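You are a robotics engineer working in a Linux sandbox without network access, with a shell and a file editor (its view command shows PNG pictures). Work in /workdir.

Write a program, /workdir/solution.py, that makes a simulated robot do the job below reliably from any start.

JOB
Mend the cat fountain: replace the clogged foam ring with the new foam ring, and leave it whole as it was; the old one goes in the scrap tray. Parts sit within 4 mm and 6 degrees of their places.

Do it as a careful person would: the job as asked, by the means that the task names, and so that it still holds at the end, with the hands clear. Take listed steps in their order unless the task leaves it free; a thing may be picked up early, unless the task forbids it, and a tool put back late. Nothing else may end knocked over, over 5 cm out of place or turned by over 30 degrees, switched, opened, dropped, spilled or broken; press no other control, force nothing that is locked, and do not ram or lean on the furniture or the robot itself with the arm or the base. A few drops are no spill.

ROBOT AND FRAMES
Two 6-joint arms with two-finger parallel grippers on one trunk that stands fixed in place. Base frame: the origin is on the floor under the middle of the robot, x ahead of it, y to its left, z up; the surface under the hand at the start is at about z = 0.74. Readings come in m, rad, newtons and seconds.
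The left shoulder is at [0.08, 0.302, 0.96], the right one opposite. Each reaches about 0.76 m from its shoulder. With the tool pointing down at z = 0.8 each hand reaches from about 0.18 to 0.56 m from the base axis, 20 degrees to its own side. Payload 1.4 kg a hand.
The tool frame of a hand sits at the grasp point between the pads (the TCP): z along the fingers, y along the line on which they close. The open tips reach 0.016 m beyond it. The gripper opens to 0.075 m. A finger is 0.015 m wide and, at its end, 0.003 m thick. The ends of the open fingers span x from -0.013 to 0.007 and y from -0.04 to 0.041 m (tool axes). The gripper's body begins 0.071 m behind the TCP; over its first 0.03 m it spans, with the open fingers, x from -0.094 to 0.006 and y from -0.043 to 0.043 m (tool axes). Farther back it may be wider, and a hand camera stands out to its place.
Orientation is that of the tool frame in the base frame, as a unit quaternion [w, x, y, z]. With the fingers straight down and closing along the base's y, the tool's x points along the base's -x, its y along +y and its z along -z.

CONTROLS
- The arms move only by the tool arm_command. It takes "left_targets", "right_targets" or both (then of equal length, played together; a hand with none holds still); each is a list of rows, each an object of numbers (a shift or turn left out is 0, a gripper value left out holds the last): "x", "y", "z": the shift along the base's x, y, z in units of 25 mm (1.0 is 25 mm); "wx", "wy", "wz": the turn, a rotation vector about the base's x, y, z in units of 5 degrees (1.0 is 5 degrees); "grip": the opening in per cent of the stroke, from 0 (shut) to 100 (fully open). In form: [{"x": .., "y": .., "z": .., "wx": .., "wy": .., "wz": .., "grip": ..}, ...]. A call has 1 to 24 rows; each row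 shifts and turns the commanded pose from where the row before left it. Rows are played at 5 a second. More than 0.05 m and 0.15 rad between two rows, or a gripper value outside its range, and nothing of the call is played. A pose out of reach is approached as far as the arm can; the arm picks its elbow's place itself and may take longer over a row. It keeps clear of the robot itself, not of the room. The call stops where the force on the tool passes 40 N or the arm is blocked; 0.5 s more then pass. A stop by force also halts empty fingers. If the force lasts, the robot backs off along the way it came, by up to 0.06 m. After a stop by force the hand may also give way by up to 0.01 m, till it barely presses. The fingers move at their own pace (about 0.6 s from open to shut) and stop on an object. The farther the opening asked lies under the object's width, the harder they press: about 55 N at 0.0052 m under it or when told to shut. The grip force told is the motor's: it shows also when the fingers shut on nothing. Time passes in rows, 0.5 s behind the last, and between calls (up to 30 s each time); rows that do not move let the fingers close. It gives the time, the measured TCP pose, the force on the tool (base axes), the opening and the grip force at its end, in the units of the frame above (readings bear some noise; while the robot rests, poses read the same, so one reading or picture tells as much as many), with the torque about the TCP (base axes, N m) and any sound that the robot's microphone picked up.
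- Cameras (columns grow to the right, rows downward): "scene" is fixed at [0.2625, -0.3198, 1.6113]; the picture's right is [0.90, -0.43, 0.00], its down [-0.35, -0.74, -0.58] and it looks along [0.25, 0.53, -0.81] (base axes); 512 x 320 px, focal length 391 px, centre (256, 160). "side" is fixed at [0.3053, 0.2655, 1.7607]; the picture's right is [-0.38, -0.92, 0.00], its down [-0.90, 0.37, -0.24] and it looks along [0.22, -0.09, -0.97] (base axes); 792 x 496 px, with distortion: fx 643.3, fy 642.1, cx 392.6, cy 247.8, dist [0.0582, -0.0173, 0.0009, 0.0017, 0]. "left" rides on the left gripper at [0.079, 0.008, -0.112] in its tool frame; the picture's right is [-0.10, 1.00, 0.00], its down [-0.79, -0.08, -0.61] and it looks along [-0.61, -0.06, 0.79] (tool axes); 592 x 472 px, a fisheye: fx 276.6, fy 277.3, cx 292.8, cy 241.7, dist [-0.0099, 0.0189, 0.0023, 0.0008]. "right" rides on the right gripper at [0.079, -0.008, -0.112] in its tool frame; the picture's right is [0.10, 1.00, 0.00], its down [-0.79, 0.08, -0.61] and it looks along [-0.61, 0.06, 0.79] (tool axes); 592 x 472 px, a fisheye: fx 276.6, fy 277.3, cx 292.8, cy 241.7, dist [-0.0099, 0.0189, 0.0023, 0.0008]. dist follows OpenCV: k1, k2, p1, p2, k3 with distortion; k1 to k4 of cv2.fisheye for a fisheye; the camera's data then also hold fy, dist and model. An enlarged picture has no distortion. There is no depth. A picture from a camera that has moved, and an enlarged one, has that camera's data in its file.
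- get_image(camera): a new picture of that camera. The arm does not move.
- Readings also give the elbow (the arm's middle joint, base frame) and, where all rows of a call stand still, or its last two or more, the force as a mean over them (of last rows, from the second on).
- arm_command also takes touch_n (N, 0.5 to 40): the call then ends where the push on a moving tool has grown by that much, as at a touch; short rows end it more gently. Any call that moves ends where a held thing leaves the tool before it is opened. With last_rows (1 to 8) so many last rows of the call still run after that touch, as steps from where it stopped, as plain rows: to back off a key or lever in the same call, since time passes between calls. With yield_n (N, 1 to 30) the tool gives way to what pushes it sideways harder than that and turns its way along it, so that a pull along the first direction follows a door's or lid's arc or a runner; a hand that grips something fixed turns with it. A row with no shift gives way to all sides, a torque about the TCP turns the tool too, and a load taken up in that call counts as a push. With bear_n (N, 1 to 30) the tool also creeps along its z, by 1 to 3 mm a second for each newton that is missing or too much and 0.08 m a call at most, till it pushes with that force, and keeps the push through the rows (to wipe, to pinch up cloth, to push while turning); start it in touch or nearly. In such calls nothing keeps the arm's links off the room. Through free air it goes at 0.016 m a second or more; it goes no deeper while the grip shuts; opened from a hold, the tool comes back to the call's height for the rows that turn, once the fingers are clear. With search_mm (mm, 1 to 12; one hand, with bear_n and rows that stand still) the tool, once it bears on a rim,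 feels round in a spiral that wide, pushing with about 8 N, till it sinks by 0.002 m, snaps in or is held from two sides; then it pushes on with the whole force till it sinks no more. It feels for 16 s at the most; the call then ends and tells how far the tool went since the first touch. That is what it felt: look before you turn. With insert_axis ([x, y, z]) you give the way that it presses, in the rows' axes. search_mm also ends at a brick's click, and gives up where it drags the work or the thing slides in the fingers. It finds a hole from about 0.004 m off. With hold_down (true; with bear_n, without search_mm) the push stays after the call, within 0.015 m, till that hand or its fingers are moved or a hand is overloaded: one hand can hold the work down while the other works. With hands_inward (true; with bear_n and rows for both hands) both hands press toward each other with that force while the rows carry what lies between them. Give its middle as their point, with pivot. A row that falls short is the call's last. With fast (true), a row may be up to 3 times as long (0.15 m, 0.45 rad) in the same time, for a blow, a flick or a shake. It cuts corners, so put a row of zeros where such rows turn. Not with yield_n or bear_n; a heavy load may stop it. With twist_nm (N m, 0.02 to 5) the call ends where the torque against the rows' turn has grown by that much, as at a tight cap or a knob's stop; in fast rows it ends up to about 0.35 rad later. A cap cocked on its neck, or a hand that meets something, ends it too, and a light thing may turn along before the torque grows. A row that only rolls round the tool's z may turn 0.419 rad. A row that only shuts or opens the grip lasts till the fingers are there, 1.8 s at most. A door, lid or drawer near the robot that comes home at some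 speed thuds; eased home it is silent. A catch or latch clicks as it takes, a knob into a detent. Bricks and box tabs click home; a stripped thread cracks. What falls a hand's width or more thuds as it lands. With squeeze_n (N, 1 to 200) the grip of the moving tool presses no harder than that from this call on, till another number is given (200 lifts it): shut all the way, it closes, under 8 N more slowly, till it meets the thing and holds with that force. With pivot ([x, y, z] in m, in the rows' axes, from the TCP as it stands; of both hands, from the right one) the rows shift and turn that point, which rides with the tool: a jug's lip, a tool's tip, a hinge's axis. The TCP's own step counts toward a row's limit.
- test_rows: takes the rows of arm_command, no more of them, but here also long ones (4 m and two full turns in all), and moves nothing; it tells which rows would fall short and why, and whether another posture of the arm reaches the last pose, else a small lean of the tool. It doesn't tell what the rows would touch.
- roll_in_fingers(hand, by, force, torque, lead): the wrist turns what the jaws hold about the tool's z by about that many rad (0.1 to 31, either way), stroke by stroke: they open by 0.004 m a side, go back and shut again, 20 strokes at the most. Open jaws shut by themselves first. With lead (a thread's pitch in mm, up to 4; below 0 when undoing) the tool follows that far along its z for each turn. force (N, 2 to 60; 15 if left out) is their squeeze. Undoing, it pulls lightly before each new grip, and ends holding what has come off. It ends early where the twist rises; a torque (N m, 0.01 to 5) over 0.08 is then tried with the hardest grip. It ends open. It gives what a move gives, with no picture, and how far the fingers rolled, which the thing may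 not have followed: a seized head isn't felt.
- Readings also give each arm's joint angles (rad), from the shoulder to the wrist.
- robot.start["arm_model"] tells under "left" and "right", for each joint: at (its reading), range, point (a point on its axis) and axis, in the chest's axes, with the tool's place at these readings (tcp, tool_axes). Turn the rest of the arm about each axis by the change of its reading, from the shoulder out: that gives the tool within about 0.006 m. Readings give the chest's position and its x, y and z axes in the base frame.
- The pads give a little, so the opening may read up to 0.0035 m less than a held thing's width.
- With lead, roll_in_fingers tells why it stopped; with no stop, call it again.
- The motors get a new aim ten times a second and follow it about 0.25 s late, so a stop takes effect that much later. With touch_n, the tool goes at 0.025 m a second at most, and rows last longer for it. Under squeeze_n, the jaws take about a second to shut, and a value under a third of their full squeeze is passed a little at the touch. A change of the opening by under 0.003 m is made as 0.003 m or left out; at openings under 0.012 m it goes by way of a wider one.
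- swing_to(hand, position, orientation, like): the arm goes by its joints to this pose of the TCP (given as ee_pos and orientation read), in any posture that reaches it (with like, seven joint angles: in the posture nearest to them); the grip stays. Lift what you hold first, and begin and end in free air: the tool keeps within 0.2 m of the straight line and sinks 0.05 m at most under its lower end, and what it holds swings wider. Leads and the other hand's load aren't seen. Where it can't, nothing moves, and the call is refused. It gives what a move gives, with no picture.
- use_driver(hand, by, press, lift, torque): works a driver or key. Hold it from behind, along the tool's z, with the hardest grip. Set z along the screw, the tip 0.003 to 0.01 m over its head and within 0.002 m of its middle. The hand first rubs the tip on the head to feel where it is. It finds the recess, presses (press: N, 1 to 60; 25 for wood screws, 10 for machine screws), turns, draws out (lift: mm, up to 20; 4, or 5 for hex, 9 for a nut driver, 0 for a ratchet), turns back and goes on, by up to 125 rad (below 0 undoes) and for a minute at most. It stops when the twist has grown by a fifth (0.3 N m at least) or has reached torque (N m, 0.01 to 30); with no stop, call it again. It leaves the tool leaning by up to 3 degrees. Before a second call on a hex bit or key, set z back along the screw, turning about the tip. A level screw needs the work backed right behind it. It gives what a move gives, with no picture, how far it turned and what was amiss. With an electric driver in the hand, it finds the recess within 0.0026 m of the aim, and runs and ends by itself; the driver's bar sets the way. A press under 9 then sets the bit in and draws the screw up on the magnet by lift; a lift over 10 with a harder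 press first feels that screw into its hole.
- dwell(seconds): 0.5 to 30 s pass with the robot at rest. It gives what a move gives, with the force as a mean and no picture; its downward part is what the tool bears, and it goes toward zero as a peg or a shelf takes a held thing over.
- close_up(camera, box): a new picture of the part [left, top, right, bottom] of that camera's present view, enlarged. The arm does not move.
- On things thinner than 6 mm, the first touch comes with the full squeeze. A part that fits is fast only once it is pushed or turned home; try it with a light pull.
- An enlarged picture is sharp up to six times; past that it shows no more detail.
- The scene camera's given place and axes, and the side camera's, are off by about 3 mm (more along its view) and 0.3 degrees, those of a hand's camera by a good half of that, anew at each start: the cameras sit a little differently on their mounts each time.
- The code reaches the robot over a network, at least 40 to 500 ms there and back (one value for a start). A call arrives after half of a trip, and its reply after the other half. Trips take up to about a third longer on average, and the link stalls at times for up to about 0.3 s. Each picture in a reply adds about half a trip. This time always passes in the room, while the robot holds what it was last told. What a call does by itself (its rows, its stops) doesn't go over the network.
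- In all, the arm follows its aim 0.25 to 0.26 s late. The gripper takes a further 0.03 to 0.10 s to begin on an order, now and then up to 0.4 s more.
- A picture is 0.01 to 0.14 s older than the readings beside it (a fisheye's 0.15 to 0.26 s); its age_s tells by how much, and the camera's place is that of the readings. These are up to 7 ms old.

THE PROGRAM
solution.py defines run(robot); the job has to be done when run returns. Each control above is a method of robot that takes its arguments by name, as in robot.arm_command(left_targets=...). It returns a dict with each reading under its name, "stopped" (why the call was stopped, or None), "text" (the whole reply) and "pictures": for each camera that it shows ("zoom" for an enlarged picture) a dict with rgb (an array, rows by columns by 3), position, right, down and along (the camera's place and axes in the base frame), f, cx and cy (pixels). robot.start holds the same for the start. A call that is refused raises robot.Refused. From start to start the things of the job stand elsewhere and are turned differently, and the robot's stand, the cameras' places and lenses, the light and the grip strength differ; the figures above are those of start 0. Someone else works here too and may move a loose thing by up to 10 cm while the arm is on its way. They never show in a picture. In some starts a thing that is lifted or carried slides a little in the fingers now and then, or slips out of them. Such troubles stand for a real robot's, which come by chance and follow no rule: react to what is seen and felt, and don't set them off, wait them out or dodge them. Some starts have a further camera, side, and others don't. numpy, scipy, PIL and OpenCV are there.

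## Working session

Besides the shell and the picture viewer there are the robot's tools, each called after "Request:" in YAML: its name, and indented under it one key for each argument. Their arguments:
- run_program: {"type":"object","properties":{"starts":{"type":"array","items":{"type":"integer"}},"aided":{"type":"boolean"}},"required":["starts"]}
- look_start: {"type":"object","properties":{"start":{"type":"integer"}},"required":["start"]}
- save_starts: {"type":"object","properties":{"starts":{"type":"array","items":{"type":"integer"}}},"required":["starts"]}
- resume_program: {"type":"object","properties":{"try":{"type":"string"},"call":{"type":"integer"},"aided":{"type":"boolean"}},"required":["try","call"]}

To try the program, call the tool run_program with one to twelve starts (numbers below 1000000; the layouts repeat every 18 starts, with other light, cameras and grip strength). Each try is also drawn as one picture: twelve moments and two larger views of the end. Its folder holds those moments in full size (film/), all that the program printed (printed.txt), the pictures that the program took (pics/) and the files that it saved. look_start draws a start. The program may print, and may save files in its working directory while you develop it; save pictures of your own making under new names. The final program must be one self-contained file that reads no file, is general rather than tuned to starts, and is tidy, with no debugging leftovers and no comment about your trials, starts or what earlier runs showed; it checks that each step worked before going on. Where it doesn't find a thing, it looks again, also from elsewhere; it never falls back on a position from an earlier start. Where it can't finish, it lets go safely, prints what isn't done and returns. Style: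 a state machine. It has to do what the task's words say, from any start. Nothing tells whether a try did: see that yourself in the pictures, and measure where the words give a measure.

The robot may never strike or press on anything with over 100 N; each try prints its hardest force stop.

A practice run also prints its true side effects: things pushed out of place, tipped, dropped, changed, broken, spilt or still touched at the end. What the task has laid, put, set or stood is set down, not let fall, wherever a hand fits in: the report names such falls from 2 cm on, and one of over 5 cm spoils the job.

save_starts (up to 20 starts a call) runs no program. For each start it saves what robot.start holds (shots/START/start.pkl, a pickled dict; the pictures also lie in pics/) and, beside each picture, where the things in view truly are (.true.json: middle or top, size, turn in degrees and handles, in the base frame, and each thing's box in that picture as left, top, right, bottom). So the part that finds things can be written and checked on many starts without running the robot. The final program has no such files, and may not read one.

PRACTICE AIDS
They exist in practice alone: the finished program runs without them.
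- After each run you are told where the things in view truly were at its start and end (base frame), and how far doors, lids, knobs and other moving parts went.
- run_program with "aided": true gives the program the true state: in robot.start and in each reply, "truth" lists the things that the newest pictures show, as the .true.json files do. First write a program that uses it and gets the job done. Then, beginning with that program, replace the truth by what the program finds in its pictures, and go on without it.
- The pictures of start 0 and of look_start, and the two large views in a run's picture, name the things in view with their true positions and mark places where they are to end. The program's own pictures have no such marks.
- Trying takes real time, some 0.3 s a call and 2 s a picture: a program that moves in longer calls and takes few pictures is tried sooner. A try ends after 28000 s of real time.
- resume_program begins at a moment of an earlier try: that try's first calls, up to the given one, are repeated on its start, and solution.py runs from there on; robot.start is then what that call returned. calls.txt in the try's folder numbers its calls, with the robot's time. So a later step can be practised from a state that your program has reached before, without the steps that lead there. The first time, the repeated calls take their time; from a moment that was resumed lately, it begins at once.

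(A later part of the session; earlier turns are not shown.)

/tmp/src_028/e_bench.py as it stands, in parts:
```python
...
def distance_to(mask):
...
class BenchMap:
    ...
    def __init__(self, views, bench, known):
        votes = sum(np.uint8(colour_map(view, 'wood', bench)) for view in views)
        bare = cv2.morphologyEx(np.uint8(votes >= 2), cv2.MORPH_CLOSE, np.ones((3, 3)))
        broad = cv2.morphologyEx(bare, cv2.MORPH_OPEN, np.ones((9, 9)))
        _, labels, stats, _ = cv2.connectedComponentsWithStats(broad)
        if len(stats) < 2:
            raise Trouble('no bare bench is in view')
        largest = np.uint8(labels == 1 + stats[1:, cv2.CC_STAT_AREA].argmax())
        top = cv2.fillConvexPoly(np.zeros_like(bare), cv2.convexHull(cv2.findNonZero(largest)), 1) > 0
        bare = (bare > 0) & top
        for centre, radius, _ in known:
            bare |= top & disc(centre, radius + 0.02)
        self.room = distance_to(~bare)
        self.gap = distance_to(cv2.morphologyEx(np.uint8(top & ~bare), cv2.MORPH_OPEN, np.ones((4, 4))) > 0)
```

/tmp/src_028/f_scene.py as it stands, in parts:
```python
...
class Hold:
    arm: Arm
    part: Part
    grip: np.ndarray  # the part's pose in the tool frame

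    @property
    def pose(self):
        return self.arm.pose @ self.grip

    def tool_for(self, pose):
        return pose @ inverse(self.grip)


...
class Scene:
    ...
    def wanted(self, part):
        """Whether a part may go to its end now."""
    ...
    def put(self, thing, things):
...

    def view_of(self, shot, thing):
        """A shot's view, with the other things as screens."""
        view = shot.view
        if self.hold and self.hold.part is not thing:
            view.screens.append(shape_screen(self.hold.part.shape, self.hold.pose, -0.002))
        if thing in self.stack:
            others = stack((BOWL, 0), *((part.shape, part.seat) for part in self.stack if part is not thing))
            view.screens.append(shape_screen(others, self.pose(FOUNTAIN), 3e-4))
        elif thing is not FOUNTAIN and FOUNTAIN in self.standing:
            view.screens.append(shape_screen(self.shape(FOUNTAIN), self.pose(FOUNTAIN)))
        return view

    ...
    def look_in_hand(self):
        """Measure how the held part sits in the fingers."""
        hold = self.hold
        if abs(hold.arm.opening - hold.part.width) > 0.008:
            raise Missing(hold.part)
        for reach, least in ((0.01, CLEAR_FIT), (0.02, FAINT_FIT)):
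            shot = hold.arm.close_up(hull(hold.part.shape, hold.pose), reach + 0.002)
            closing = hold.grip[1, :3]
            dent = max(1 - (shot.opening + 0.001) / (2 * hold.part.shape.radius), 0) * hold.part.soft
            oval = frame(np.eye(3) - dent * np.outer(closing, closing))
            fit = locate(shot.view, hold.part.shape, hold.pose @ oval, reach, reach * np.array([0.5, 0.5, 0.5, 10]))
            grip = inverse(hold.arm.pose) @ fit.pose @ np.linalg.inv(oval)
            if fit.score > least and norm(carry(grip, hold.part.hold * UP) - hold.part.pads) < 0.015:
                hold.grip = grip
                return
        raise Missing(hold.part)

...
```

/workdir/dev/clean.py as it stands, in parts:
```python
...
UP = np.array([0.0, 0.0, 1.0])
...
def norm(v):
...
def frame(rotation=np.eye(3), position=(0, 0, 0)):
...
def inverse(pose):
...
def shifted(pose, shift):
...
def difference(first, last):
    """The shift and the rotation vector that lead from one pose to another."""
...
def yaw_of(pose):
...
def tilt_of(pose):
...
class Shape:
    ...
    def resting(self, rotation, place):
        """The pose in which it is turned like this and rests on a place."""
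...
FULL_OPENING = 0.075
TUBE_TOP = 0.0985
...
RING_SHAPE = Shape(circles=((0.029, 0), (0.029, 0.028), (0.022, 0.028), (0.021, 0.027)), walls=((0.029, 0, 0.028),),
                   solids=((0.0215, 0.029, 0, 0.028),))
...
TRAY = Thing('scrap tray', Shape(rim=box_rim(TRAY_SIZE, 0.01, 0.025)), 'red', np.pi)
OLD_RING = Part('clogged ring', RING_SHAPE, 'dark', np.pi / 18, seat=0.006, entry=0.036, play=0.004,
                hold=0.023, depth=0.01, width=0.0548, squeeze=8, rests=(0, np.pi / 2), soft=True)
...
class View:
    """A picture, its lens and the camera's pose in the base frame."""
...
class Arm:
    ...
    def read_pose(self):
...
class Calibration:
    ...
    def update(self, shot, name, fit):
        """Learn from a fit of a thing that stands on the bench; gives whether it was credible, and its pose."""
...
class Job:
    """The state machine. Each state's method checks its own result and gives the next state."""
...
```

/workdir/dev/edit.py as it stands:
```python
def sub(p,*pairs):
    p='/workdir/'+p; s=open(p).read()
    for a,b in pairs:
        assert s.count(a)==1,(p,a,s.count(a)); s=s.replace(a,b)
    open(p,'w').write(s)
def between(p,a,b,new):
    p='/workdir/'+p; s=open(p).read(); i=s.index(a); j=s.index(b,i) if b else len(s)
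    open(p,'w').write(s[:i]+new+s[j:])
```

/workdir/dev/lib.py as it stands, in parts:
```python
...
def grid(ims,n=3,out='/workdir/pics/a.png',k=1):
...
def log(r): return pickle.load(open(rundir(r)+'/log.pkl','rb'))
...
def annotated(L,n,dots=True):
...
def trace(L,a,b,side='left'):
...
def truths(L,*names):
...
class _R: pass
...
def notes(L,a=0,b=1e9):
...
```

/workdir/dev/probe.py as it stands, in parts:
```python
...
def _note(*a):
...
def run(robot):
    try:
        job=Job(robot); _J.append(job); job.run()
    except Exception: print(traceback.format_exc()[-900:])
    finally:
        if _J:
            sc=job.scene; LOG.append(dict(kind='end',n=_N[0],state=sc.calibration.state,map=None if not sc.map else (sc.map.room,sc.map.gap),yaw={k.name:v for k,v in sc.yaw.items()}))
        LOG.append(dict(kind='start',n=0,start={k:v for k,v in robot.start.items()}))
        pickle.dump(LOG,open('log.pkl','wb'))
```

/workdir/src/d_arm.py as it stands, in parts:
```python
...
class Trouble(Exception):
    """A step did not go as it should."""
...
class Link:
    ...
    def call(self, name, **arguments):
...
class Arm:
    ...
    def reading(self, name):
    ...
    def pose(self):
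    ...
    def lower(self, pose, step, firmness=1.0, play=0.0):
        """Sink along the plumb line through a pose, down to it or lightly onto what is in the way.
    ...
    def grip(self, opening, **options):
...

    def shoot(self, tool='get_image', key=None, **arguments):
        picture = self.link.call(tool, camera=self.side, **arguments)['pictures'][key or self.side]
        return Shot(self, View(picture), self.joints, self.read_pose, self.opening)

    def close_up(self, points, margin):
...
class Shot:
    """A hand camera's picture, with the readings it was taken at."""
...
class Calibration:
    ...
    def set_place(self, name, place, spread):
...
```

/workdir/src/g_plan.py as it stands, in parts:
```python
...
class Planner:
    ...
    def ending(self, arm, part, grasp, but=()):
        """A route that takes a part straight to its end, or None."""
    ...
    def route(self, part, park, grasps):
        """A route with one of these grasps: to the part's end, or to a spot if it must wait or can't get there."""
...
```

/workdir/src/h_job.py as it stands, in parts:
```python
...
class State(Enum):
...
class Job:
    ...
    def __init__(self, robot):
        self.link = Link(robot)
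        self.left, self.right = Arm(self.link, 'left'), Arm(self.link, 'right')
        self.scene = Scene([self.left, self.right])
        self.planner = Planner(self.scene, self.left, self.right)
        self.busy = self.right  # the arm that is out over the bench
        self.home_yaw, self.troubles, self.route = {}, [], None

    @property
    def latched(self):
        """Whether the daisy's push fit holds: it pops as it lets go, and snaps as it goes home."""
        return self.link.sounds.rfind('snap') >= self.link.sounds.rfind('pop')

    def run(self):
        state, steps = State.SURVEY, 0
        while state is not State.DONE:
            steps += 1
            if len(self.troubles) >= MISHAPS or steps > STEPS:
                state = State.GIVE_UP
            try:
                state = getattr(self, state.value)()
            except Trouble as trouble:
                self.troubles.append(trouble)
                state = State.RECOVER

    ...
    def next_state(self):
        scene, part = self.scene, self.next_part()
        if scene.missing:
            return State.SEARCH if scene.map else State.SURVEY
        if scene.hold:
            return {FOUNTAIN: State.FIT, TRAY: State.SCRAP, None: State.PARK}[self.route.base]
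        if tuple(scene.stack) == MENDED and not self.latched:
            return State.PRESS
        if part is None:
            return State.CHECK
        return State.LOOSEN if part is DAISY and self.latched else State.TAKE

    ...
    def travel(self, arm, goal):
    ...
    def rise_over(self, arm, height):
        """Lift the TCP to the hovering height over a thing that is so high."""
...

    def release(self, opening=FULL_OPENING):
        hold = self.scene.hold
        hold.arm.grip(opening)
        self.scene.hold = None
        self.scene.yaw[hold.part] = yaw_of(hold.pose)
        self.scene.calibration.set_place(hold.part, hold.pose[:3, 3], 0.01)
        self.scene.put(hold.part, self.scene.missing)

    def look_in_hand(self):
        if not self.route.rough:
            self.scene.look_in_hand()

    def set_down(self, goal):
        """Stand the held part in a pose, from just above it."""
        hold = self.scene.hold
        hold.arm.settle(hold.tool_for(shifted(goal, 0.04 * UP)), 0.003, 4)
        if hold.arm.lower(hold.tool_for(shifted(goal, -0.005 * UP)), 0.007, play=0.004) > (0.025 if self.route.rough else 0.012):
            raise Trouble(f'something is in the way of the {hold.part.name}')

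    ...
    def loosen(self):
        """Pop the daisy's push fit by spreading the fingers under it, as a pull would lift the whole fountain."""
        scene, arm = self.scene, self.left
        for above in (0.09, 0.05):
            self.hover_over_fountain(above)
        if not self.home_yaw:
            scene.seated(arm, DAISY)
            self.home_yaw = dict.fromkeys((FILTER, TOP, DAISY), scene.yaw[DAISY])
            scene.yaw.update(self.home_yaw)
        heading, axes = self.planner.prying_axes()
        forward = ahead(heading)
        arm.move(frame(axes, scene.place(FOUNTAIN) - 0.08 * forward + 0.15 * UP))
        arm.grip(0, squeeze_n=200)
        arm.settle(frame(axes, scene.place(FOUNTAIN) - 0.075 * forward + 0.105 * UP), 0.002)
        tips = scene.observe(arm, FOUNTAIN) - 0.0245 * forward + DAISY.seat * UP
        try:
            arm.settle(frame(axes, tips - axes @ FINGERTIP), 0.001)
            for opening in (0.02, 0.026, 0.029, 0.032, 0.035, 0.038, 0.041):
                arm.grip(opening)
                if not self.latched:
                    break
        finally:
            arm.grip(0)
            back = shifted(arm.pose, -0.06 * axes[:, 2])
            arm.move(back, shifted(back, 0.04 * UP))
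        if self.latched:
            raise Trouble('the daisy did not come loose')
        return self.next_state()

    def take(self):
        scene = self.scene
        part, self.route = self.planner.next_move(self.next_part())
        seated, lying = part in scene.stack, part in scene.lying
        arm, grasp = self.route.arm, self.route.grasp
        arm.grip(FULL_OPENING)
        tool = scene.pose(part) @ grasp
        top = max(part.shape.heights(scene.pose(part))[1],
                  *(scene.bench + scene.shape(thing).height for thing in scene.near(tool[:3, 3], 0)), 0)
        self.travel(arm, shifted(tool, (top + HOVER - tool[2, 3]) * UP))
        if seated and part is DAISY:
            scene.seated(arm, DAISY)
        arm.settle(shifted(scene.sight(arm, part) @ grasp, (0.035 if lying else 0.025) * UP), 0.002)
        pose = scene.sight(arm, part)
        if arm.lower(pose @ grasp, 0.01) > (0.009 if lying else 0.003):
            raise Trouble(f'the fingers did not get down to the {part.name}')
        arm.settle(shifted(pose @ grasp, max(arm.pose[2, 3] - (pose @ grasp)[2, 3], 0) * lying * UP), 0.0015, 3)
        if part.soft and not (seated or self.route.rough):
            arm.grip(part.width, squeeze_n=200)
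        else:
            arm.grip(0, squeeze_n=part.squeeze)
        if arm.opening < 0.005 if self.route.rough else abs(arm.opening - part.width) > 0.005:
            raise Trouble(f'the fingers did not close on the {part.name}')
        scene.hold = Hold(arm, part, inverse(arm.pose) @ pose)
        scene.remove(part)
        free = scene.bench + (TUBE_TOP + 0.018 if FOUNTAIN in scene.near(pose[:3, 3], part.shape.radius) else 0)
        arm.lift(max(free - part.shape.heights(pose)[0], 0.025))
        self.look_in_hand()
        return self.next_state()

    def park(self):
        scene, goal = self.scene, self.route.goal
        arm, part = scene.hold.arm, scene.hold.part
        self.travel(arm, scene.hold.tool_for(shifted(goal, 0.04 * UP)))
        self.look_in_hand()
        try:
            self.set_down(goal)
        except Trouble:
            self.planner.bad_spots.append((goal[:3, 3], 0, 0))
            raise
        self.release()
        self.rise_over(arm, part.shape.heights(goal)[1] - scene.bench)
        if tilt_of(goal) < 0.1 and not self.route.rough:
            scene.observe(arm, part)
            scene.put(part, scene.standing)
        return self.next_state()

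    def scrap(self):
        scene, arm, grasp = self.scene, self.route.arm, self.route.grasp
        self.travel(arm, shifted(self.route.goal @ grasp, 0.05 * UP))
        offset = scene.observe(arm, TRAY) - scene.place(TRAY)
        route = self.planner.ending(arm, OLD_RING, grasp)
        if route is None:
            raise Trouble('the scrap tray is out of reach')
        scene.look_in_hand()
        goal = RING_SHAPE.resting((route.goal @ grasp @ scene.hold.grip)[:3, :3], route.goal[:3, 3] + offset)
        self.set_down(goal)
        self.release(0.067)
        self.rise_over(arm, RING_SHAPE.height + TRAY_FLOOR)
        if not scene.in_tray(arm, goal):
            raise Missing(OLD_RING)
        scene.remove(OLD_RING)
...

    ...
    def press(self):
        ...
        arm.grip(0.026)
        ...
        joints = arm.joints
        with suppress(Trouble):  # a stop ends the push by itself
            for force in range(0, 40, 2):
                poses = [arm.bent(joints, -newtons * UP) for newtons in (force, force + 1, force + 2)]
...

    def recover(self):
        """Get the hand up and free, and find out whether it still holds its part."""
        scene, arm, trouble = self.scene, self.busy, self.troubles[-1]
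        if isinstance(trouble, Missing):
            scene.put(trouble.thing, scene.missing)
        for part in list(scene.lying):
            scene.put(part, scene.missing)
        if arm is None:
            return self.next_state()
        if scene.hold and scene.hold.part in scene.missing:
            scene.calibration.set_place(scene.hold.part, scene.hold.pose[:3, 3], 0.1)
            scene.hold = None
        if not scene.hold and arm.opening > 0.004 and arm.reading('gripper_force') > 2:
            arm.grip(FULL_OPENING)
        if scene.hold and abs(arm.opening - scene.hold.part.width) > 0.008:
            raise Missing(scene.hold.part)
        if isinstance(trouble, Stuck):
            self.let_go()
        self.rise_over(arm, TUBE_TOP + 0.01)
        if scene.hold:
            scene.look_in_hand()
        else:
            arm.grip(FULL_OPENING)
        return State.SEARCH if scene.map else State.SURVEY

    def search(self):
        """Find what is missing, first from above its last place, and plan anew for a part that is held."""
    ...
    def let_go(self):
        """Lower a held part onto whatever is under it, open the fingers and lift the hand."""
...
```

View /workdir/pics/a.png

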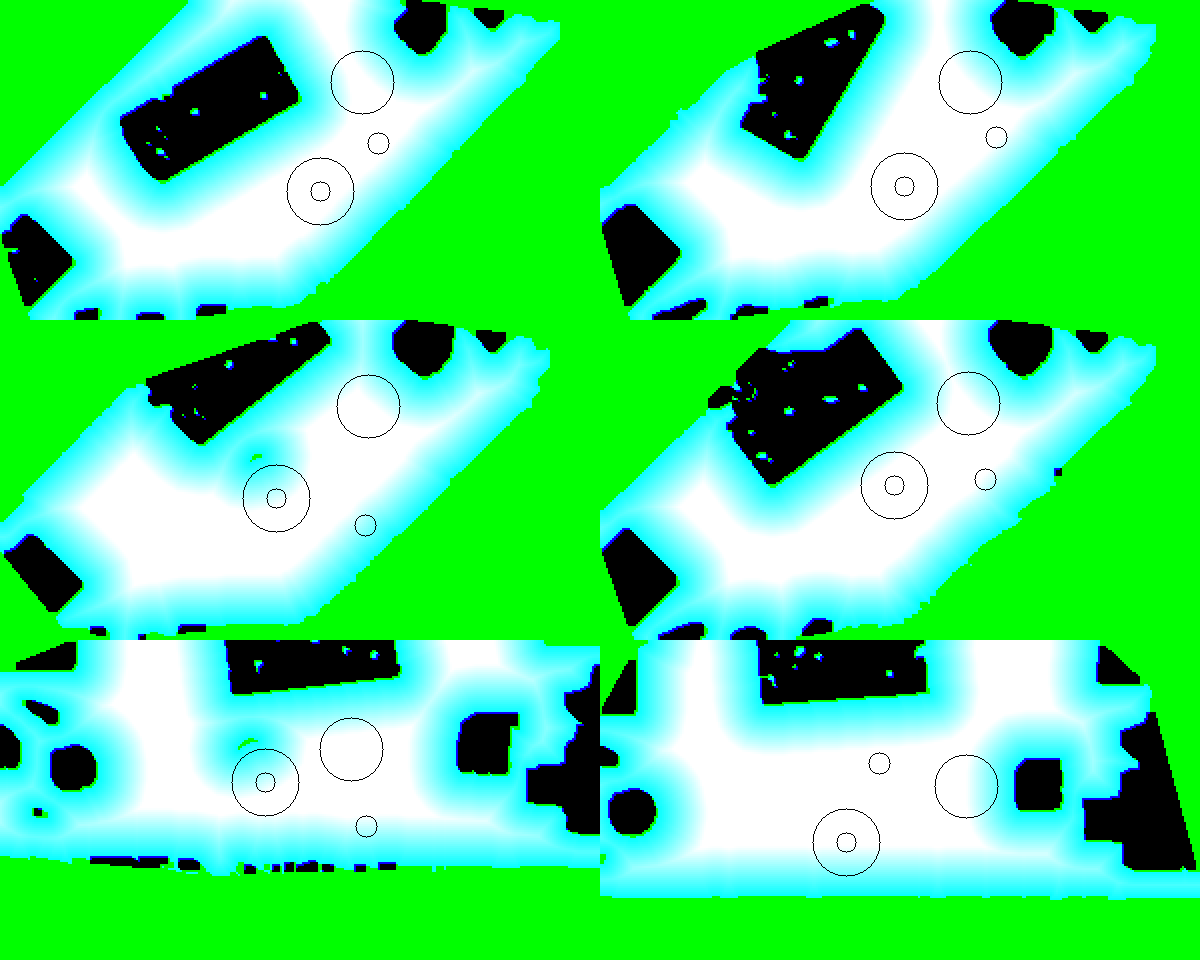

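```bash
cd /workdir && python3 - <<'E'
exec(open('dev/edit.py').read())
sub('src/e_bench.py',
("""        self.gap = distance_to(cv2.morphologyEx(np.uint8(top & ~bare), cv2.MORPH_OPEN, np.ones((4, 4))) > 0)
""","""        covered = ~bare & (distance_to(~top) > 0.02)
        self.gap = distance_to(cv2.morphologyEx(np.uint8(covered), cv2.MORPH_OPEN, np.ones((4, 4))) > 0)
"""))
E
python3 - <<'E'
exec(open('dev/lib.py').read())
L=log('29:121'); trace(L,214,228,'right')
print([e['r']['text'] for e in L if e['kind']=='call' and e['n']==221][0][:600])
E
```

```text
214   fit r0.029 0.73 643.6666666666666 [ 541.2 -100.8    4.9] tilt [ 0.6 -0.1] moved [1.5 0.3 1.2]
215 cmd [ 0.4 -0.4 -9.5] at [ 538.5 -101.5   56.2] F [1.1, -0.5, 1.6] o 0.075 0.1 
216 cmd [-3.2 -1.5 -8.2] at [ 534.7 -102.5   46.1] F [-1.5, -1.2, 0.6] o 0.075 0.1 
217 cmd [ 0.7 -0.6 -3. ] at [ 534.5 -103.4   42.9] F [-2.4, -1.6, 0.1] o 0.075 0.1 
218 cmd [ 0.9  0.4 -3. ] at [ 536.1 -102.9   39.9] F [2.2, 0.6, 1.1] o 0.075 0.1 
219 cmd [-0.7 -0.1 -3. ] at [ 535.7 -103.3   38. ] F [0.1, 0.5, 0.6] o 0.075 0.0 
220 cmd [-0.2  0.3 -3. ] at [ 536.  -102.8   36.3] F [-0.3, 0.3, 1.0] o 0.075 0.1 
221 cmd [0 0 0] at [ 535.9 -102.6   35.8] F [0.2, -0.1, 0.4] o 0.0536 0.6 grip 73 stopped in row 1 (right hand): the held thing left the tool; the commanded pose is now the measured one
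221   #221 stopped in row 1 (right hand): the held thing left the tool; the commanded pose is now the measured one
222 cmd [ 0.1  0.1 10. ] at [ 532.5 -103.9   36.5] F [-0.4, -0.3, -0.8] o 0.0536 0.4 
223 cmd [3.6 1.3 9.9] at [ 534.9 -102.6   44.5] F [-0.7, 0.3, -1.1] o 0.0536 1.0 
224 cmd [1.1 0.1 9.9] at [ 537.  -102.4   54.3] F [0.1, -0.4, -2.4] o 0.0536 0.8 
225 cmd [-1.  -0.1  8.5] at [ 535.9 -102.6   63.4] F [0.8, 1.4, -2.5] o 0.0536 0.5 
226   fit r0.029 0.67 593.6666666666666 [541.9 -99.   32.1] tilt [-0.3 -0.5] moved [ 0.8  1.6 -0. ]
226 take new ring #207-226 t282 cpu2.4 right l20 [ 0.54 -0.05]
226 STATE park new ring
227 cmd [ 0.2 48.5 12.3] at [536.7 -51.9  90.7] F [-7.1, -3.7, -0.4] o 0.0536 0.7 
228   fit r0.029 0.68 587.3333333333333 [543.7 -47.9  59.8] tilt [-1.6 -0.8] moved [ 0.6 -0.2  0.3]
clock: 278.8
left_ee_pos: [0.2411, 0.3611, 1.0151]
left_orientation: [0.281, -0.001, 0.96, 0.003]
left_ft_force: [1.1, -0.8, 0.0]
left_mean force: [0.04, -0.45, -1.34]
left_moment: [0.0, 0.06, 0.0]
left_opening: 0.0745
left_gripper_force: 0.1
left_joint angles: [-0.438, -0.641, 0.0, 2.166, 1.087, 1.344, -0.375]
left_elbow: [-0.065, 0.241, 1.1721]
right_ee_pos: [0.5351, -0.113, 0.7703]
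right_orientation: [0.16, -0.15, 0.974, 0.049]
right_ft_force: [0.2, -0.1, 0.4]
right_mean force: [-1.47, -0.47, 1.23]
right_moment: [0.0, -0.01, 0.0]
right_opening: 0.0536
right_gripper_force: 0.6
right_joint an
```

```bash
cd /workdir && python3 - <<'E'
exec(open('dev/edit.py').read())
sub('src/h_job.py',
("""            except Trouble as trouble:
                self.troubles.append(trouble)
""","""            except Exception as trouble:  # an unforeseen one, too, must not leave a part in the fingers
                self.troubles.append(trouble)
"""),
("""            with suppress(Trouble):
                step()""","""            with suppress(Exception):
                step()"""))
sub('dev/probe.py',
("""            raise
        finally:
            r=self.route""","""            raise
        except Exception:
            t_=_note('CRASH',traceback.format_exc()[-700:])
            if len(self.troubles)<3 or not any(not isinstance(x,Trouble) for x in self.troubles): print(t_)
            raise
        finally:
            r=self.route"""))
E
dev/build.sh probe
```

```text
2095 lines
```

Request:
run_program:
  starts: [139]
  aided: true

```text
start 139: the program ran to its end; ended at 495 s after 463 calls; force stops 0; side effects: cf foam old was dropped, not set down; picture: runs/030_start139/film.png
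truly, at the start (base frame, m): cat fountain bowl middle [0.432, 0.09, 0.789], turned -92.0 degrees; new foam ring middle [0.543, -0.111, 0.754], turned -109.0 degrees; fountain top middle [0.432, 0.09, 0.812], turned -92.0 degrees; daisy spout middle [0.432, 0.09, 0.839], turned -92.0 degrees; scrap top [0.696, -0.025, 0.744], turned -45.0 degrees; leaflet middle [0.621, 0.356, 0.873], turned -59.0 degrees
truly, at the end (base frame, m): cat fountain bowl middle [0.431, 0.091, 0.789], turned -92.0 degrees; new foam ring middle [0.432, 0.091, 0.76], turned -113.0 degrees; carbon filter middle [0.43, 0.09, 0.787], turned -92.0 degrees; fountain top middle [0.43, 0.091, 0.812], turned -92.0 degrees; daisy spout middle [0.431, 0.091, 0.839], turned -93.0 degrees; clogged foam ring middle [0.67, -0.015, 0.768], turned -93.0 degrees; scrap top [0.696, -0.025, 0.744], turned -45.0 degrees; rain roof middle [0.074, 0.513, 0.758], turned 45.0 degrees; seed tube middle [0.127, 0.643, 0.79], turned 45.0 degrees; eye nut middle [-0.06, 0.492, 0.761], turned 45.0 degrees; leaflet middle [0.621, 0.356, 0.873], turned -59.0 degrees
truly, parts that move: mailer left inner wall turns from 90 (shut) to 0 (open) degrees: 0 at the start, 0 to 0 on the way, 0 at the end; mailer left wall top turns from 90 (shut) to 0 (open) degrees: -0 at the start, -0 to -0 on the way, -0 at the end
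#201 scrap clogged ring TROUBLE the scrap tray is out of reach
The fountain is mended and the clogged ring is in the scrap tray.
```

```bash
cd /workdir && python3 - <<'E'
exec(open('dev/lib.py').read())
L=log('30:139'); notes(L,150); truths(L,'clogged')
E
```

```text
park filter #149-169 t202 cpu1.2 
take clogged ring #169-198 t231 cpu1.4 left l49 [ 0.669  -0.0036]
#201 scrap clogged ring TROUBLE the scrap tray is out of reach
scrap clogged ring #198-201 t235 cpu0.6 
#206 recover clogged ring TROUBLE the clogged ring is not found
recover clogged ring #201-206 t238 cpu0.6 
  #207  heard: thud
recover clogged ring #206-208 t241 cpu0.0 
  hunt #221 0.64 n201 at [ 0.662 -0.007  0.771] tilt 24 [0.64, 0.5, 0.43]
  hunt #224 0.65 n201 at [ 0.663 -0.006  0.77 ] tilt 25 [0.65, 0.43, 0.39]
  FOUND #224 clogged ring [ 0.663 -0.006  0.77 ] tilt 25  conf [0.65, 0.65, 0.65, 0.65, 0.55]
search new ring #208-224 t259 cpu9.1 
  #235 stopped in row 1 (left hand): the held thing left the tool; the commanded pose is now the measured one
take new ring #224-240 t279 cpu1.6 left l42 [0.4214 0.0969]
fit new ring #240-269 t305 cpu2.6 
take filter #269-290 t326 cpu1.2 left l20 [0.4216 0.0993]
fit filter #290-322 t354 cpu2.0 
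take top #322-338 t370 cpu1.1 left l20 [0.4209 0.0977]
fit top #338-372 t400 cpu2.7 
take daisy #372-390 t420 cpu1.6 left l20 [0.421  0.0986]
fit daisy #390-431 t456 cpu4.6 
  #453  heard: snap
press  #431-457 t486 cpu1.0 
check  #457-463 t495 cpu1.9 
149 clogged foam ring (0.432, 0.09, 0.76) -92.0 0
198 clogged foam ring (0.431, 0.09, 0.867) -92.0 0
200 clogged foam ring (0.672, -0.015, 0.81) -90.0 0
201 clogged foam ring (0.673, -0.016, 0.813) -90.0 0
205 clogged foam ring (0.665, -0.011, 0.867) -90.0 1
206 clogged foam ring (0.666, -0.012, 0.874) -90.0 0
209 clogged foam ring (0.67, -0.015, 0.768) -93.0 24
```

View /workdir/runs/030_start139/film.png

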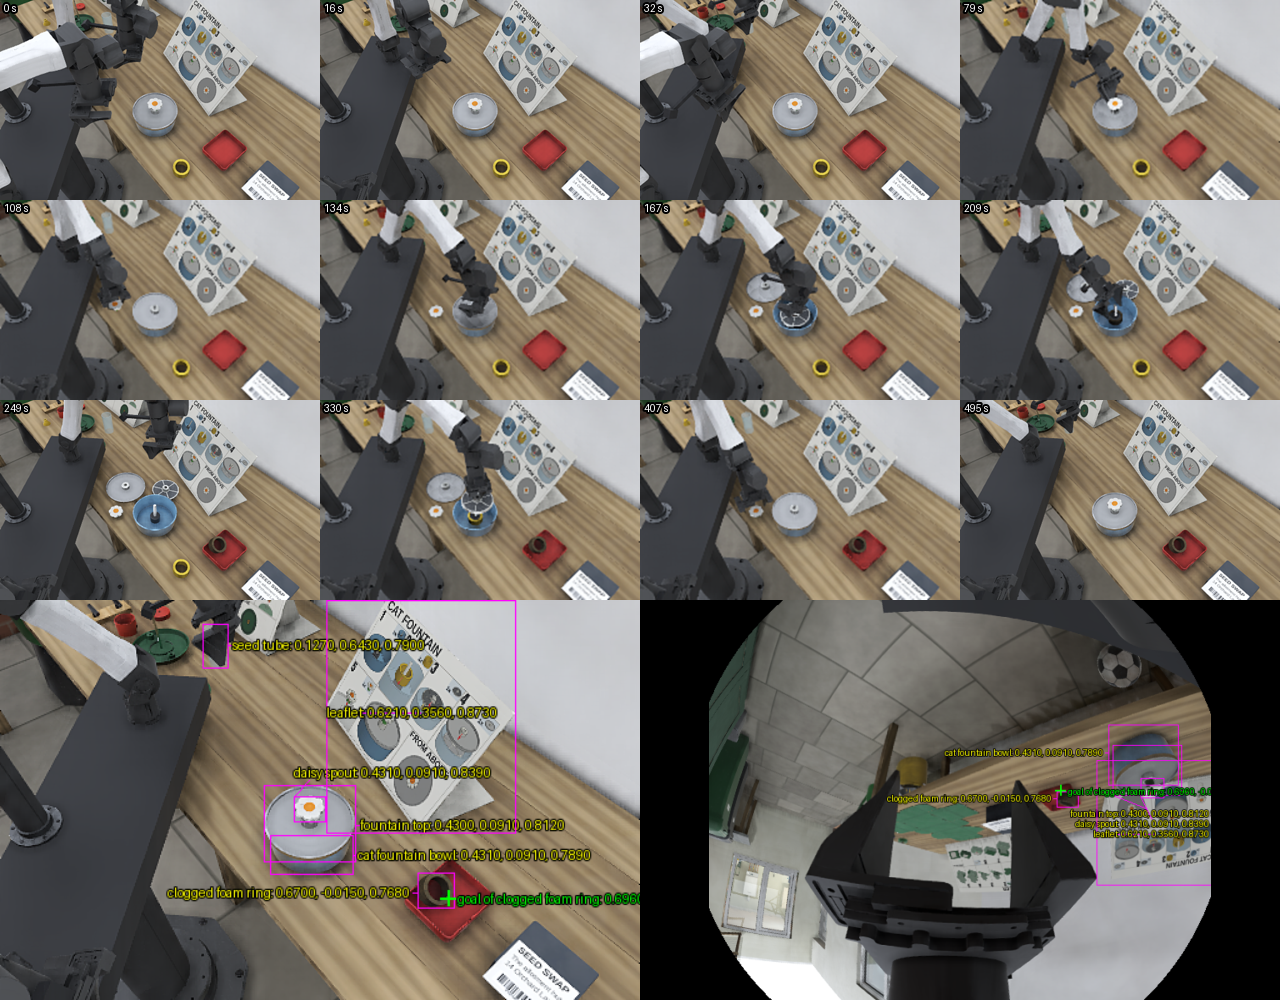

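```bash
cd /workdir && python3 - <<'E'
exec(open('dev/lib.py').read())
L=log('30:139'); trace(L,192,208)
grid([annotated(L,n) for n in (198,205,206)],3,k=.8)
E
```

```text
192 cmd [ 3.5 -1.6 10.1] at [412.7 101.1  98.5] F [-0.1, 0.0, -2.4] o 0.0576 8.8 
193 cmd [-0.6 -0.2  9.9] at [412.5 100.7 108.4] F [0.6, -0.1, -3.0] o 0.0576 8.8 
194 cmd [-0.4  0.2 10. ] at [410.7 101.3 118.4] F [0.4, 0.1, -3.0] o 0.0576 8.4 
195 cmd [ 1.4 -0.5 10. ] at [411.9 100.2 127.2] F [1.4, -0.1, -3.0] o 0.0576 8.6 
196 cmd [ 0.1  0.7 10. ] at [412.  100.8 137.3] F [-0.3, 0.5, -1.2] o 0.0576 8.7 
197 cmd [0.1 0.1 9.8] at [411.8 100.7 144.9] F [0.5, -0.5, -3.1] o 0.0576 9.0 
198   fit r0.029 0.73 495.09166666666664 [420.1  95.8 118.5] tilt [ 0.  -0.1] moved [ 0.   0.3 -1. ]
198 take clogged ring #169-198 t231 cpu1.4 left l49 [ 0.669  -0.0036]
198 STATE scrap clogged ring
199 cmd [ 248.  -103.5  -59.8] at [656.7   0.9  86.3] F [-7.2, 3.6, 0.6] o 0.0576 9.4 
200   fit r0.081 0.33 192.33333333333334 [682.4  -3.3   8.2] tilt [-0.7 -0. ] moved [-0.9  7.4  5. ]
201   fit r0.081 0.62 135.66666666666669 [693.  -14.9   3.8] tilt [-0.1 -0.4] moved [ 9.7 -4.2  0.6]
201 #201 scrap clogged ring TROUBLE the scrap tray is out of reach
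201 scrap clogged ring #198-201 t235 cpu0.6 
201 STATE recover clogged ring
202 cmd [-0.  0. 20.] at [662.9  -0.1 112.7] F [0.5, -1.0, -1.1] o 0.0576 9.1 
203 cmd [-5.2  2.9 19.6] at [656.    3.2 128. ] F [-3.3, 1.3, -0.8] o 0.0576 8.7 
204 cmd [ 1.4 -0.4 20.1] at [662.    0.9 165.3] F [-11.8, 4.4, -0.5] o 0.0576 9.7 
205   fit r0.029 0.23 364.61268176268175 [667.4 -11.7 127.9] tilt [ 2.6 -1.2] moved [ -3.9  -7.7 -11.4]
206   fit r0.029 0.33 228.3426406926407 [665.2  -0.6 122.1] tilt [ 5.3 -3. ] moved [ -6.1   3.4 -17.2]
206 #206 recover clogged ring TROUBLE the clogged ring is not found
206 recover clogged ring #201-206 t238 cpu0.6 
206 STATE recover clogged ring
207 cmd [0 0 0] at [659.7   2.1 156. ] F [-5.3, 2.8, -0.8] o 0.0746 0.1 grip 100 
207   #207  heard: thud
208 cmd [0 0 0] at [659.6   2.2 156. ] F [-5.7, 2.1, -0.6] o 0.0746 0.0 grip 100 
208 recover clogged ring #206-208 t241 cpu0.0 
208 STATE search new ring
```

View /workdir/pics/a.png

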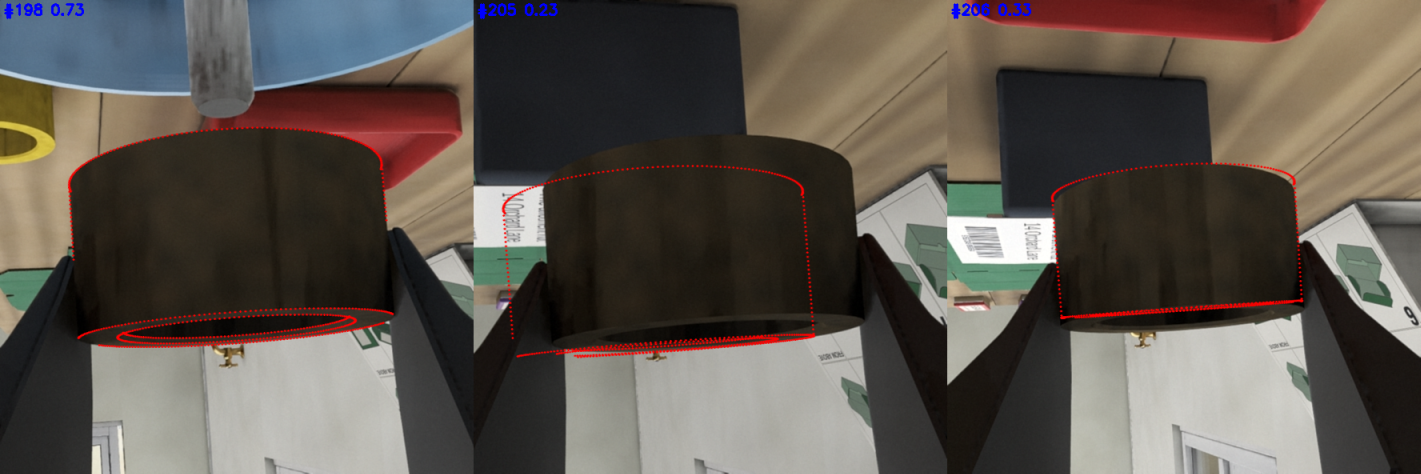

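```bash
cd /workdir && cat > dev/t18.py <<'E'
exec(open('/workdir/dev/lib.py').read())
allm=[]
for r in sys.argv[1:]:
    L=log(r); R=_R(); R.start=L[-1]['start']; j=Job(R); out=[]
    for e in L:
        if e['kind']!='call': continue
        j.link.readings.update(e['r'])
        cam=e['args'].get('camera')
        if cam in ('left','right'):
            a=getattr(j,cam); p=next(iter(e['pics'].values()))
            u,_,vt=np.linalg.svd(np.array([p[k] for k in ('right','down','along')],float).T); P=frame(u@vt,p['position'])
            s,w=difference(a.read_pose@a.mount,P); allm.append((norm(s)*1e3,np.degrees(norm(w))))
            if norm(s)>.0008: out.append('#%d %.1f/%.1f'%(e['n'],norm(s)*1e3,np.degrees(norm(w))))
    print(r,out)
print(np.quantile(allm,[.5,.9,.99],axis=0))
print([(e['name'],list(e['r'])) for e in L if e['kind']=='call' and e['name']=='close_up'][0],[list(p) for e in L if e['kind']=='call' and e['name']=='close_up' for p in e['pics'].values()][0])
print([e['r']['text'] for e in L if e['kind']=='call' and e['name']=='close_up'][0][:500])
E
python3 dev/t18.py 30:139 29:121 29:111 29:120 29:116 29:112 29:110 25:3 25:12 25:13 25:10
```

```text
30:139 ['#18 1.2/0.1', '#26 1.2/0.1', '#86 0.9/0.1', '#172 0.8/0.1', '#200 1.8/0.2', '#201 3.7/0.5', '#205 8.9/1.6', '#206 10.1/2.1', '#212 0.9/0.1', '#229 1.0/0.1', '#240 0.9/0.1']
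29:121 ['#24 1.0/0.1', '#26 1.1/0.1', '#39 1.0/0.1', '#104 1.2/0.1', '#142 0.8/0.1', '#160 0.9/0.1', '#162 1.0/0.1', '#182 1.2/0.2', '#184 1.4/0.1', '#188 1.0/0.1', '#190 1.9/0.1', '#207 0.9/0.0', '#214 0.8/0.1', '#226 0.9/0.0', '#250 0.8/0.2', '#253 0.9/0.1', '#267 1.3/0.0']
29:111 ['#26 1.1/0.1', '#38 1.4/0.1', '#50 0.9/0.3', '#67 1.4/0.2', '#82 1.0/0.1', '#194 1.2/0.2']
29:120 ['#5 1.0/0.2', '#18 1.1/0.2', '#33 1.2/0.1', '#34 1.2/0.1', '#58 1.0/0.1', '#88 1.0/0.1', '#113 1.0/0.1', '#135 0.9/0.1', '#138 0.8/0.0', '#205 1.1/0.1', '#225 1.0/0.1', '#229 1.3/0.2', '#243 1.5/0.1']
29:116 ['#18 1.1/0.3', '#39 1.1/0.2', '#235 0.9/0.2']
29:112 ['#5 0.9/0.2', '#18 1.1/0.2', '#31 0.9/0.1', '#66 1.0/0.0', '#67 1.1/0.0', '#69 0.9/0.1', '#84 1.2/0.1', '#93 0.9/0.0', '#111 1.0/0.1', '#128 1.2/0.1', '#155 1.3/0.0', '#173 0.9/0.1', '#176 1.0/0.0', '#178 1.2/0.1', '#199 1.0/0.1', '#201 1.2/0.1', '#221 1.3/0.2', '#224 1.6/0.2', '#227 1.0/0.4', '#239 1.8/0.2']
29:110 ['#24 1.2/0.1', '#26 1.6/0.2', '#39 0.9/0.2', '#108 0.9/0.1']
25:3 ['#24 1.6/0.2', '#124 0.9/0.2', '#185 1.3/0.5', '#186 1.3/0.6', '#193 0.8/0.1', '#196 1.3/0.2', '#200 0.8/0.1', '#227 0.9/0.1', '#228 0.9/0.1', '#245 0.9/0.2', '#304 1.0/0.2', '#305 0.9/0.2', '#315 1.0/0.2', '#316 1.1/0.2', '#341 0.8/0.1', '#344 0.9/0.1', '#404 0.8/0.2', '#423 1.8/0.2']
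25:12 ['#24 1.0/0.1', '#86 0.9/0.1', '#88 1.1/0.2', '#126 0.9/0.1', '#168 0.9/0.1', '#290 1.1/0.1', '#406 0.8/0.1', '#459 0.8/0.1']
25:13 ['#5 1.0/0.2', '#40 1.0/0.1', '#91 1.1/0.2', '#93 1.0/0.0', '#106 0.9/0.2', '#114 0.8/0.1', '#151 0.9/0.1', '#173 0.9/0.1', '#193 1.1/0.1', '#194 1.2/0.1', '#246 1.0/0.1', '#247 1.0/0.1', '#250 1.0/0.2', '#251 1.0/0.2', '#269 1.1/0.1', '#285 0.9/0.1', '#286 0.9/0.1', '#317 1.0/0.1', '#328 0.8/0.2', '#337 0.8/0.0', '#338 0.9/0.0', '#449 1.0/0.2', '#450 1.0/0.2']
25:10 ['#19 0.8/0.1', '#25 2.1/0.1', '#50 0.9/0.1', '#52 0.8/0.1', '#103 1.3/0.1', '#190 1.4/0.1', '#193 1.4/0.1', '#210 1.6/0.1', '#212 1.1/0.1', '#213 1.1/0.1', '#229 1.4/0.0', '#232 0.9/0.1', '#233 0.9/0.1', '#239 1.0/0.1', '#253 0.9/0.1', '#254 0.9/0.1', '#264 1.0/0.0', '#270 0.9/0.1', '#348 0.8/0.1', '#402 0.8/0.1']
[[0.5369 0.1034]
 [0.971  0.1839]
 [1.6389 0.2729]]
('close_up', ['stopped', 'text', '1.48 times; it has an f, cx and cy of its own', 'truth']) ['position', 'right', 'down', 'along', 'f', 'cx', 'cy', 'age_s', 'rgb']
1.48 times; it has an f, cx and cy of its own
```

```bash
cd /workdir && python3 - <<'E'
exec(open('dev/edit.py').read())
sub('src/d_arm.py',
("""    def shoot(self, tool='get_image', key=None, **arguments):
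        picture = self.link.call(tool, camera=self.side, **arguments)['pictures'][key or self.side]
        return Shot(self, View(picture), self.joints, self.read_pose, self.opening)
""","""    def feels_something(self):
        \"\"\"Whether anything is between the fingers; a light grip is tightened a little to find out.\"\"\"
        if self.opening > 0.012 and self.grip_force < 2:
            self.grip(self.opening - 0.006)
        return self.opening > 0.005 and self.grip_force > 0.7

    def shoot(self, tool='get_image', key=None, **arguments):
        \"\"\"A picture from the hand; it is taken anew if the arm has moved on since its readings.\"\"\"
        for _ in range(3):
            view = View(self.link.call(tool, camera=self.side, **arguments)['pictures'][key or self.side])
            if norm(view.eye - (self.read_pose @ self.mount)[:3, 3]) < 0.0025:
                break
            self.link.call('dwell', seconds=0.5)
        return Shot(self, view, self.joints, self.read_pose, self.opening)
"""),
("""    @property
    def push(self):""","""    @property
    def grip_force(self):
        return self.reading('gripper_force')

    @property
    def push(self):"""))
sub('src/f_scene.py',
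("""    grip: np.ndarray  # the part's pose in the tool frame
""","""    grip: np.ndarray  # the part's pose in the tool frame
    rough: bool  # that pose is not measured, so the part can only be set down and looked for
"""),
("""        hold = self.hold
        if abs(hold.arm.opening""","""        hold = self.hold
        if hold.rough:
            return
        if abs(hold.arm.opening"""),
("""    def view_of(self, shot, thing):""","""    def end_hold(self, spread):
        \"\"\"Note that the held part has left the fingers; it counts as missing until it is seen.\"\"\"
        hold, self.hold = self.hold, None
        self.yaw[hold.part] = yaw_of(hold.pose)
        self.calibration.set_place(hold.part, hold.pose[:3, 3], spread)
        self.put(hold.part, self.missing)

    def view_of(self, shot, thing):"""))
between('src/h_job.py','    def release(self','    def set_down','''    def release(self, opening=FULL_OPENING):
        self.scene.hold.arm.grip(opening)
        self.scene.end_hold(0.01)

''')
between('src/h_job.py','    def recover(self','    def search','''    def recover(self):
        """Get the hand up and free, and find out whether it still holds its part."""
        scene, hold, arm, trouble = self.scene, self.scene.hold, self.busy, self.troubles[-1]
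        for part in list(scene.lying):
            scene.put(part, scene.missing)
        if isinstance(trouble, Missing):
            if hold and trouble.thing is hold.part:
                hold.rough = True
            else:
                scene.put(trouble.thing, scene.missing)
        if hold and (hold.rough or arm.opening < 0.005) and not arm.feels_something():
            scene.end_hold(0.1)
        if arm:
            if isinstance(trouble, Stuck) or not scene.hold and arm.opening > 0.004 and arm.grip_force > 2:
                self.let_go()
            self.rise_over(arm, TUBE_TOP + 0.01)
            if scene.hold:
                scene.look_in_hand()
            else:
                arm.grip(FULL_OPENING)
        return State.SEARCH if scene.map else State.SURVEY

''')
sub('src/h_job.py',
("""        if hold.arm.lower(hold.tool_for(shifted(goal, -0.005 * UP)), 0.007, play=0.004) > (0.025 if self.route.rough else 0.012):
            raise""","""        left = hold.arm.lower(hold.tool_for(shifted(goal, -0.005 * UP)), 0.007, play=0.004)
        if left > (0.03 if hold.rough else 0.012):
            raise"""),
("        scene.hold = Hold(arm, part, inverse(arm.pose) @ pose)\n","        scene.hold = Hold(arm, part, inverse(arm.pose) @ pose, self.route.rough)\n"),
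("""0.025))
        self.look_in_hand()""","""0.025))
        scene.look_in_hand()"""),
("""        scene, goal = self.scene, self.route.goal
        arm, part = scene.hold.arm, scene.hold.part
        self.travel(arm, scene.hold.tool_for(shifted(goal, 0.04 * UP)))
        self.look_in_hand()
""","""        scene, hold, goal = self.scene, self.scene.hold, self.route.goal
        arm, part = hold.arm, hold.part
        self.travel(arm, hold.tool_for(shifted(goal, 0.04 * UP)))
        scene.look_in_hand()
"""),
("if tilt_of(goal) < 0.1 and not self.route.rough:","if tilt_of(goal) < 0.1 and not hold.rough:"),
("""        route = self.planner.ending(arm, OLD_RING, grasp)
        if route is None:
            raise Trouble('the scrap tray is out of reach')
        scene.look_in_hand()
        goal = RING_SHAPE.resting((route.goal @ grasp @ scene.hold.grip)[:3, :3], route.goal[:3, 3] + offset)
""","""        route = self.route = self.planner.route(OLD_RING, False, [(arm, grasp)])
        if route.base is not TRAY:
            return self.next_state()
        scene.look_in_hand()
        goal = RING_SHAPE.resting((route.goal @ grasp @ scene.hold.grip)[:3, :3], route.goal[:3, 3] + offset)
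"""),
("""        if scene.hold:
            arm, part = scene.hold.arm, scene.hold.part
            self.route = self.planner.route(part, not scene.wanted(part), iter([(arm, inverse(scene.hold.grip))]))
        return""","""        hold = scene.hold
        if hold:
            park = hold.rough or not scene.wanted(hold.part)
            self.route = self.planner.route(hold.part, park, [(hold.arm, inverse(hold.grip))])
        return"""))
E
grep -n "self.look_in_hand\|route.rough" src/*.py; dev/build.sh probe
```

```text
src/h_job.py:204:        if part.soft and not (seated or self.route.rough):
src/h_job.py:208:        if arm.opening < 0.005 if self.route.rough else abs(arm.opening - part.width) > 0.005:
src/h_job.py:210:        scene.hold = Hold(arm, part, inverse(arm.pose) @ pose, self.route.rough)
2111 lines
```

```bash
cd /workdir && python3 - <<'E'
exec(open('dev/lib.py').read())
for r in ('30:139','25:3','25:13','25:10','25:16','29:112','29:120'):
    L=log(r); out=[]
    for e in L:
        if e['kind']=='call' and e['name']=='arm_command':
            for s in ('left','right'):
                rows=e['args'].get(s+'_targets')
                if rows and 'grip' in rows[0] and 30<rows[0]['grip']<99: out.append('%.0f:%.4f/%.1f'%(rows[0]['grip'],e['r'][s+'_opening'],e['r'][s+'_gripper_force']))
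    print(r,*out)
E
```

```text
30:139 35:0.0259/0.0 39:0.0283/0.2 43:0.0324/0.0 73:0.0547/0.6 35:0.0270/0.1
25:3 35:0.0261/0.1 39:0.0281/0.0 43:0.0281/0.0 47:0.0351/0.0 75:0.0560/1.0 35:0.0270/0.1 75:0.0563/0.9 89:0.0670/0.1
25:13 35:0.0260/0.1 39:0.0281/0.0 43:0.0283/0.1 47:0.0351/0.0 75:0.0563/1.6 75:0.0563/0.1 35:0.0270/0.0 75:0.0561/1.0 89:0.0670/0.2
25:10 35:0.0261/0.1 39:0.0279/0.1 43:0.0318/0.0 89:0.0666/0.1 75:0.0558/0.8 35:0.0273/0.1
25:16 35:0.0260/0.1 39:0.0286/0.0 43:0.0288/0.1 47:0.0347/0.2 89:0.0666/0.0 75:0.0557/0.8 35:0.0269/0.1
29:112 35:0.0259/0.1 39:0.0288/0.1 43:0.0290/0.1 47:0.0350/0.1 89:0.0672/0.0 73:0.0538/1.1
29:120 35:0.0259/0.0 39:0.0292/0.1 43:0.0295/0.1 47:0.0346/0.0 73:0.0547/0.6
```

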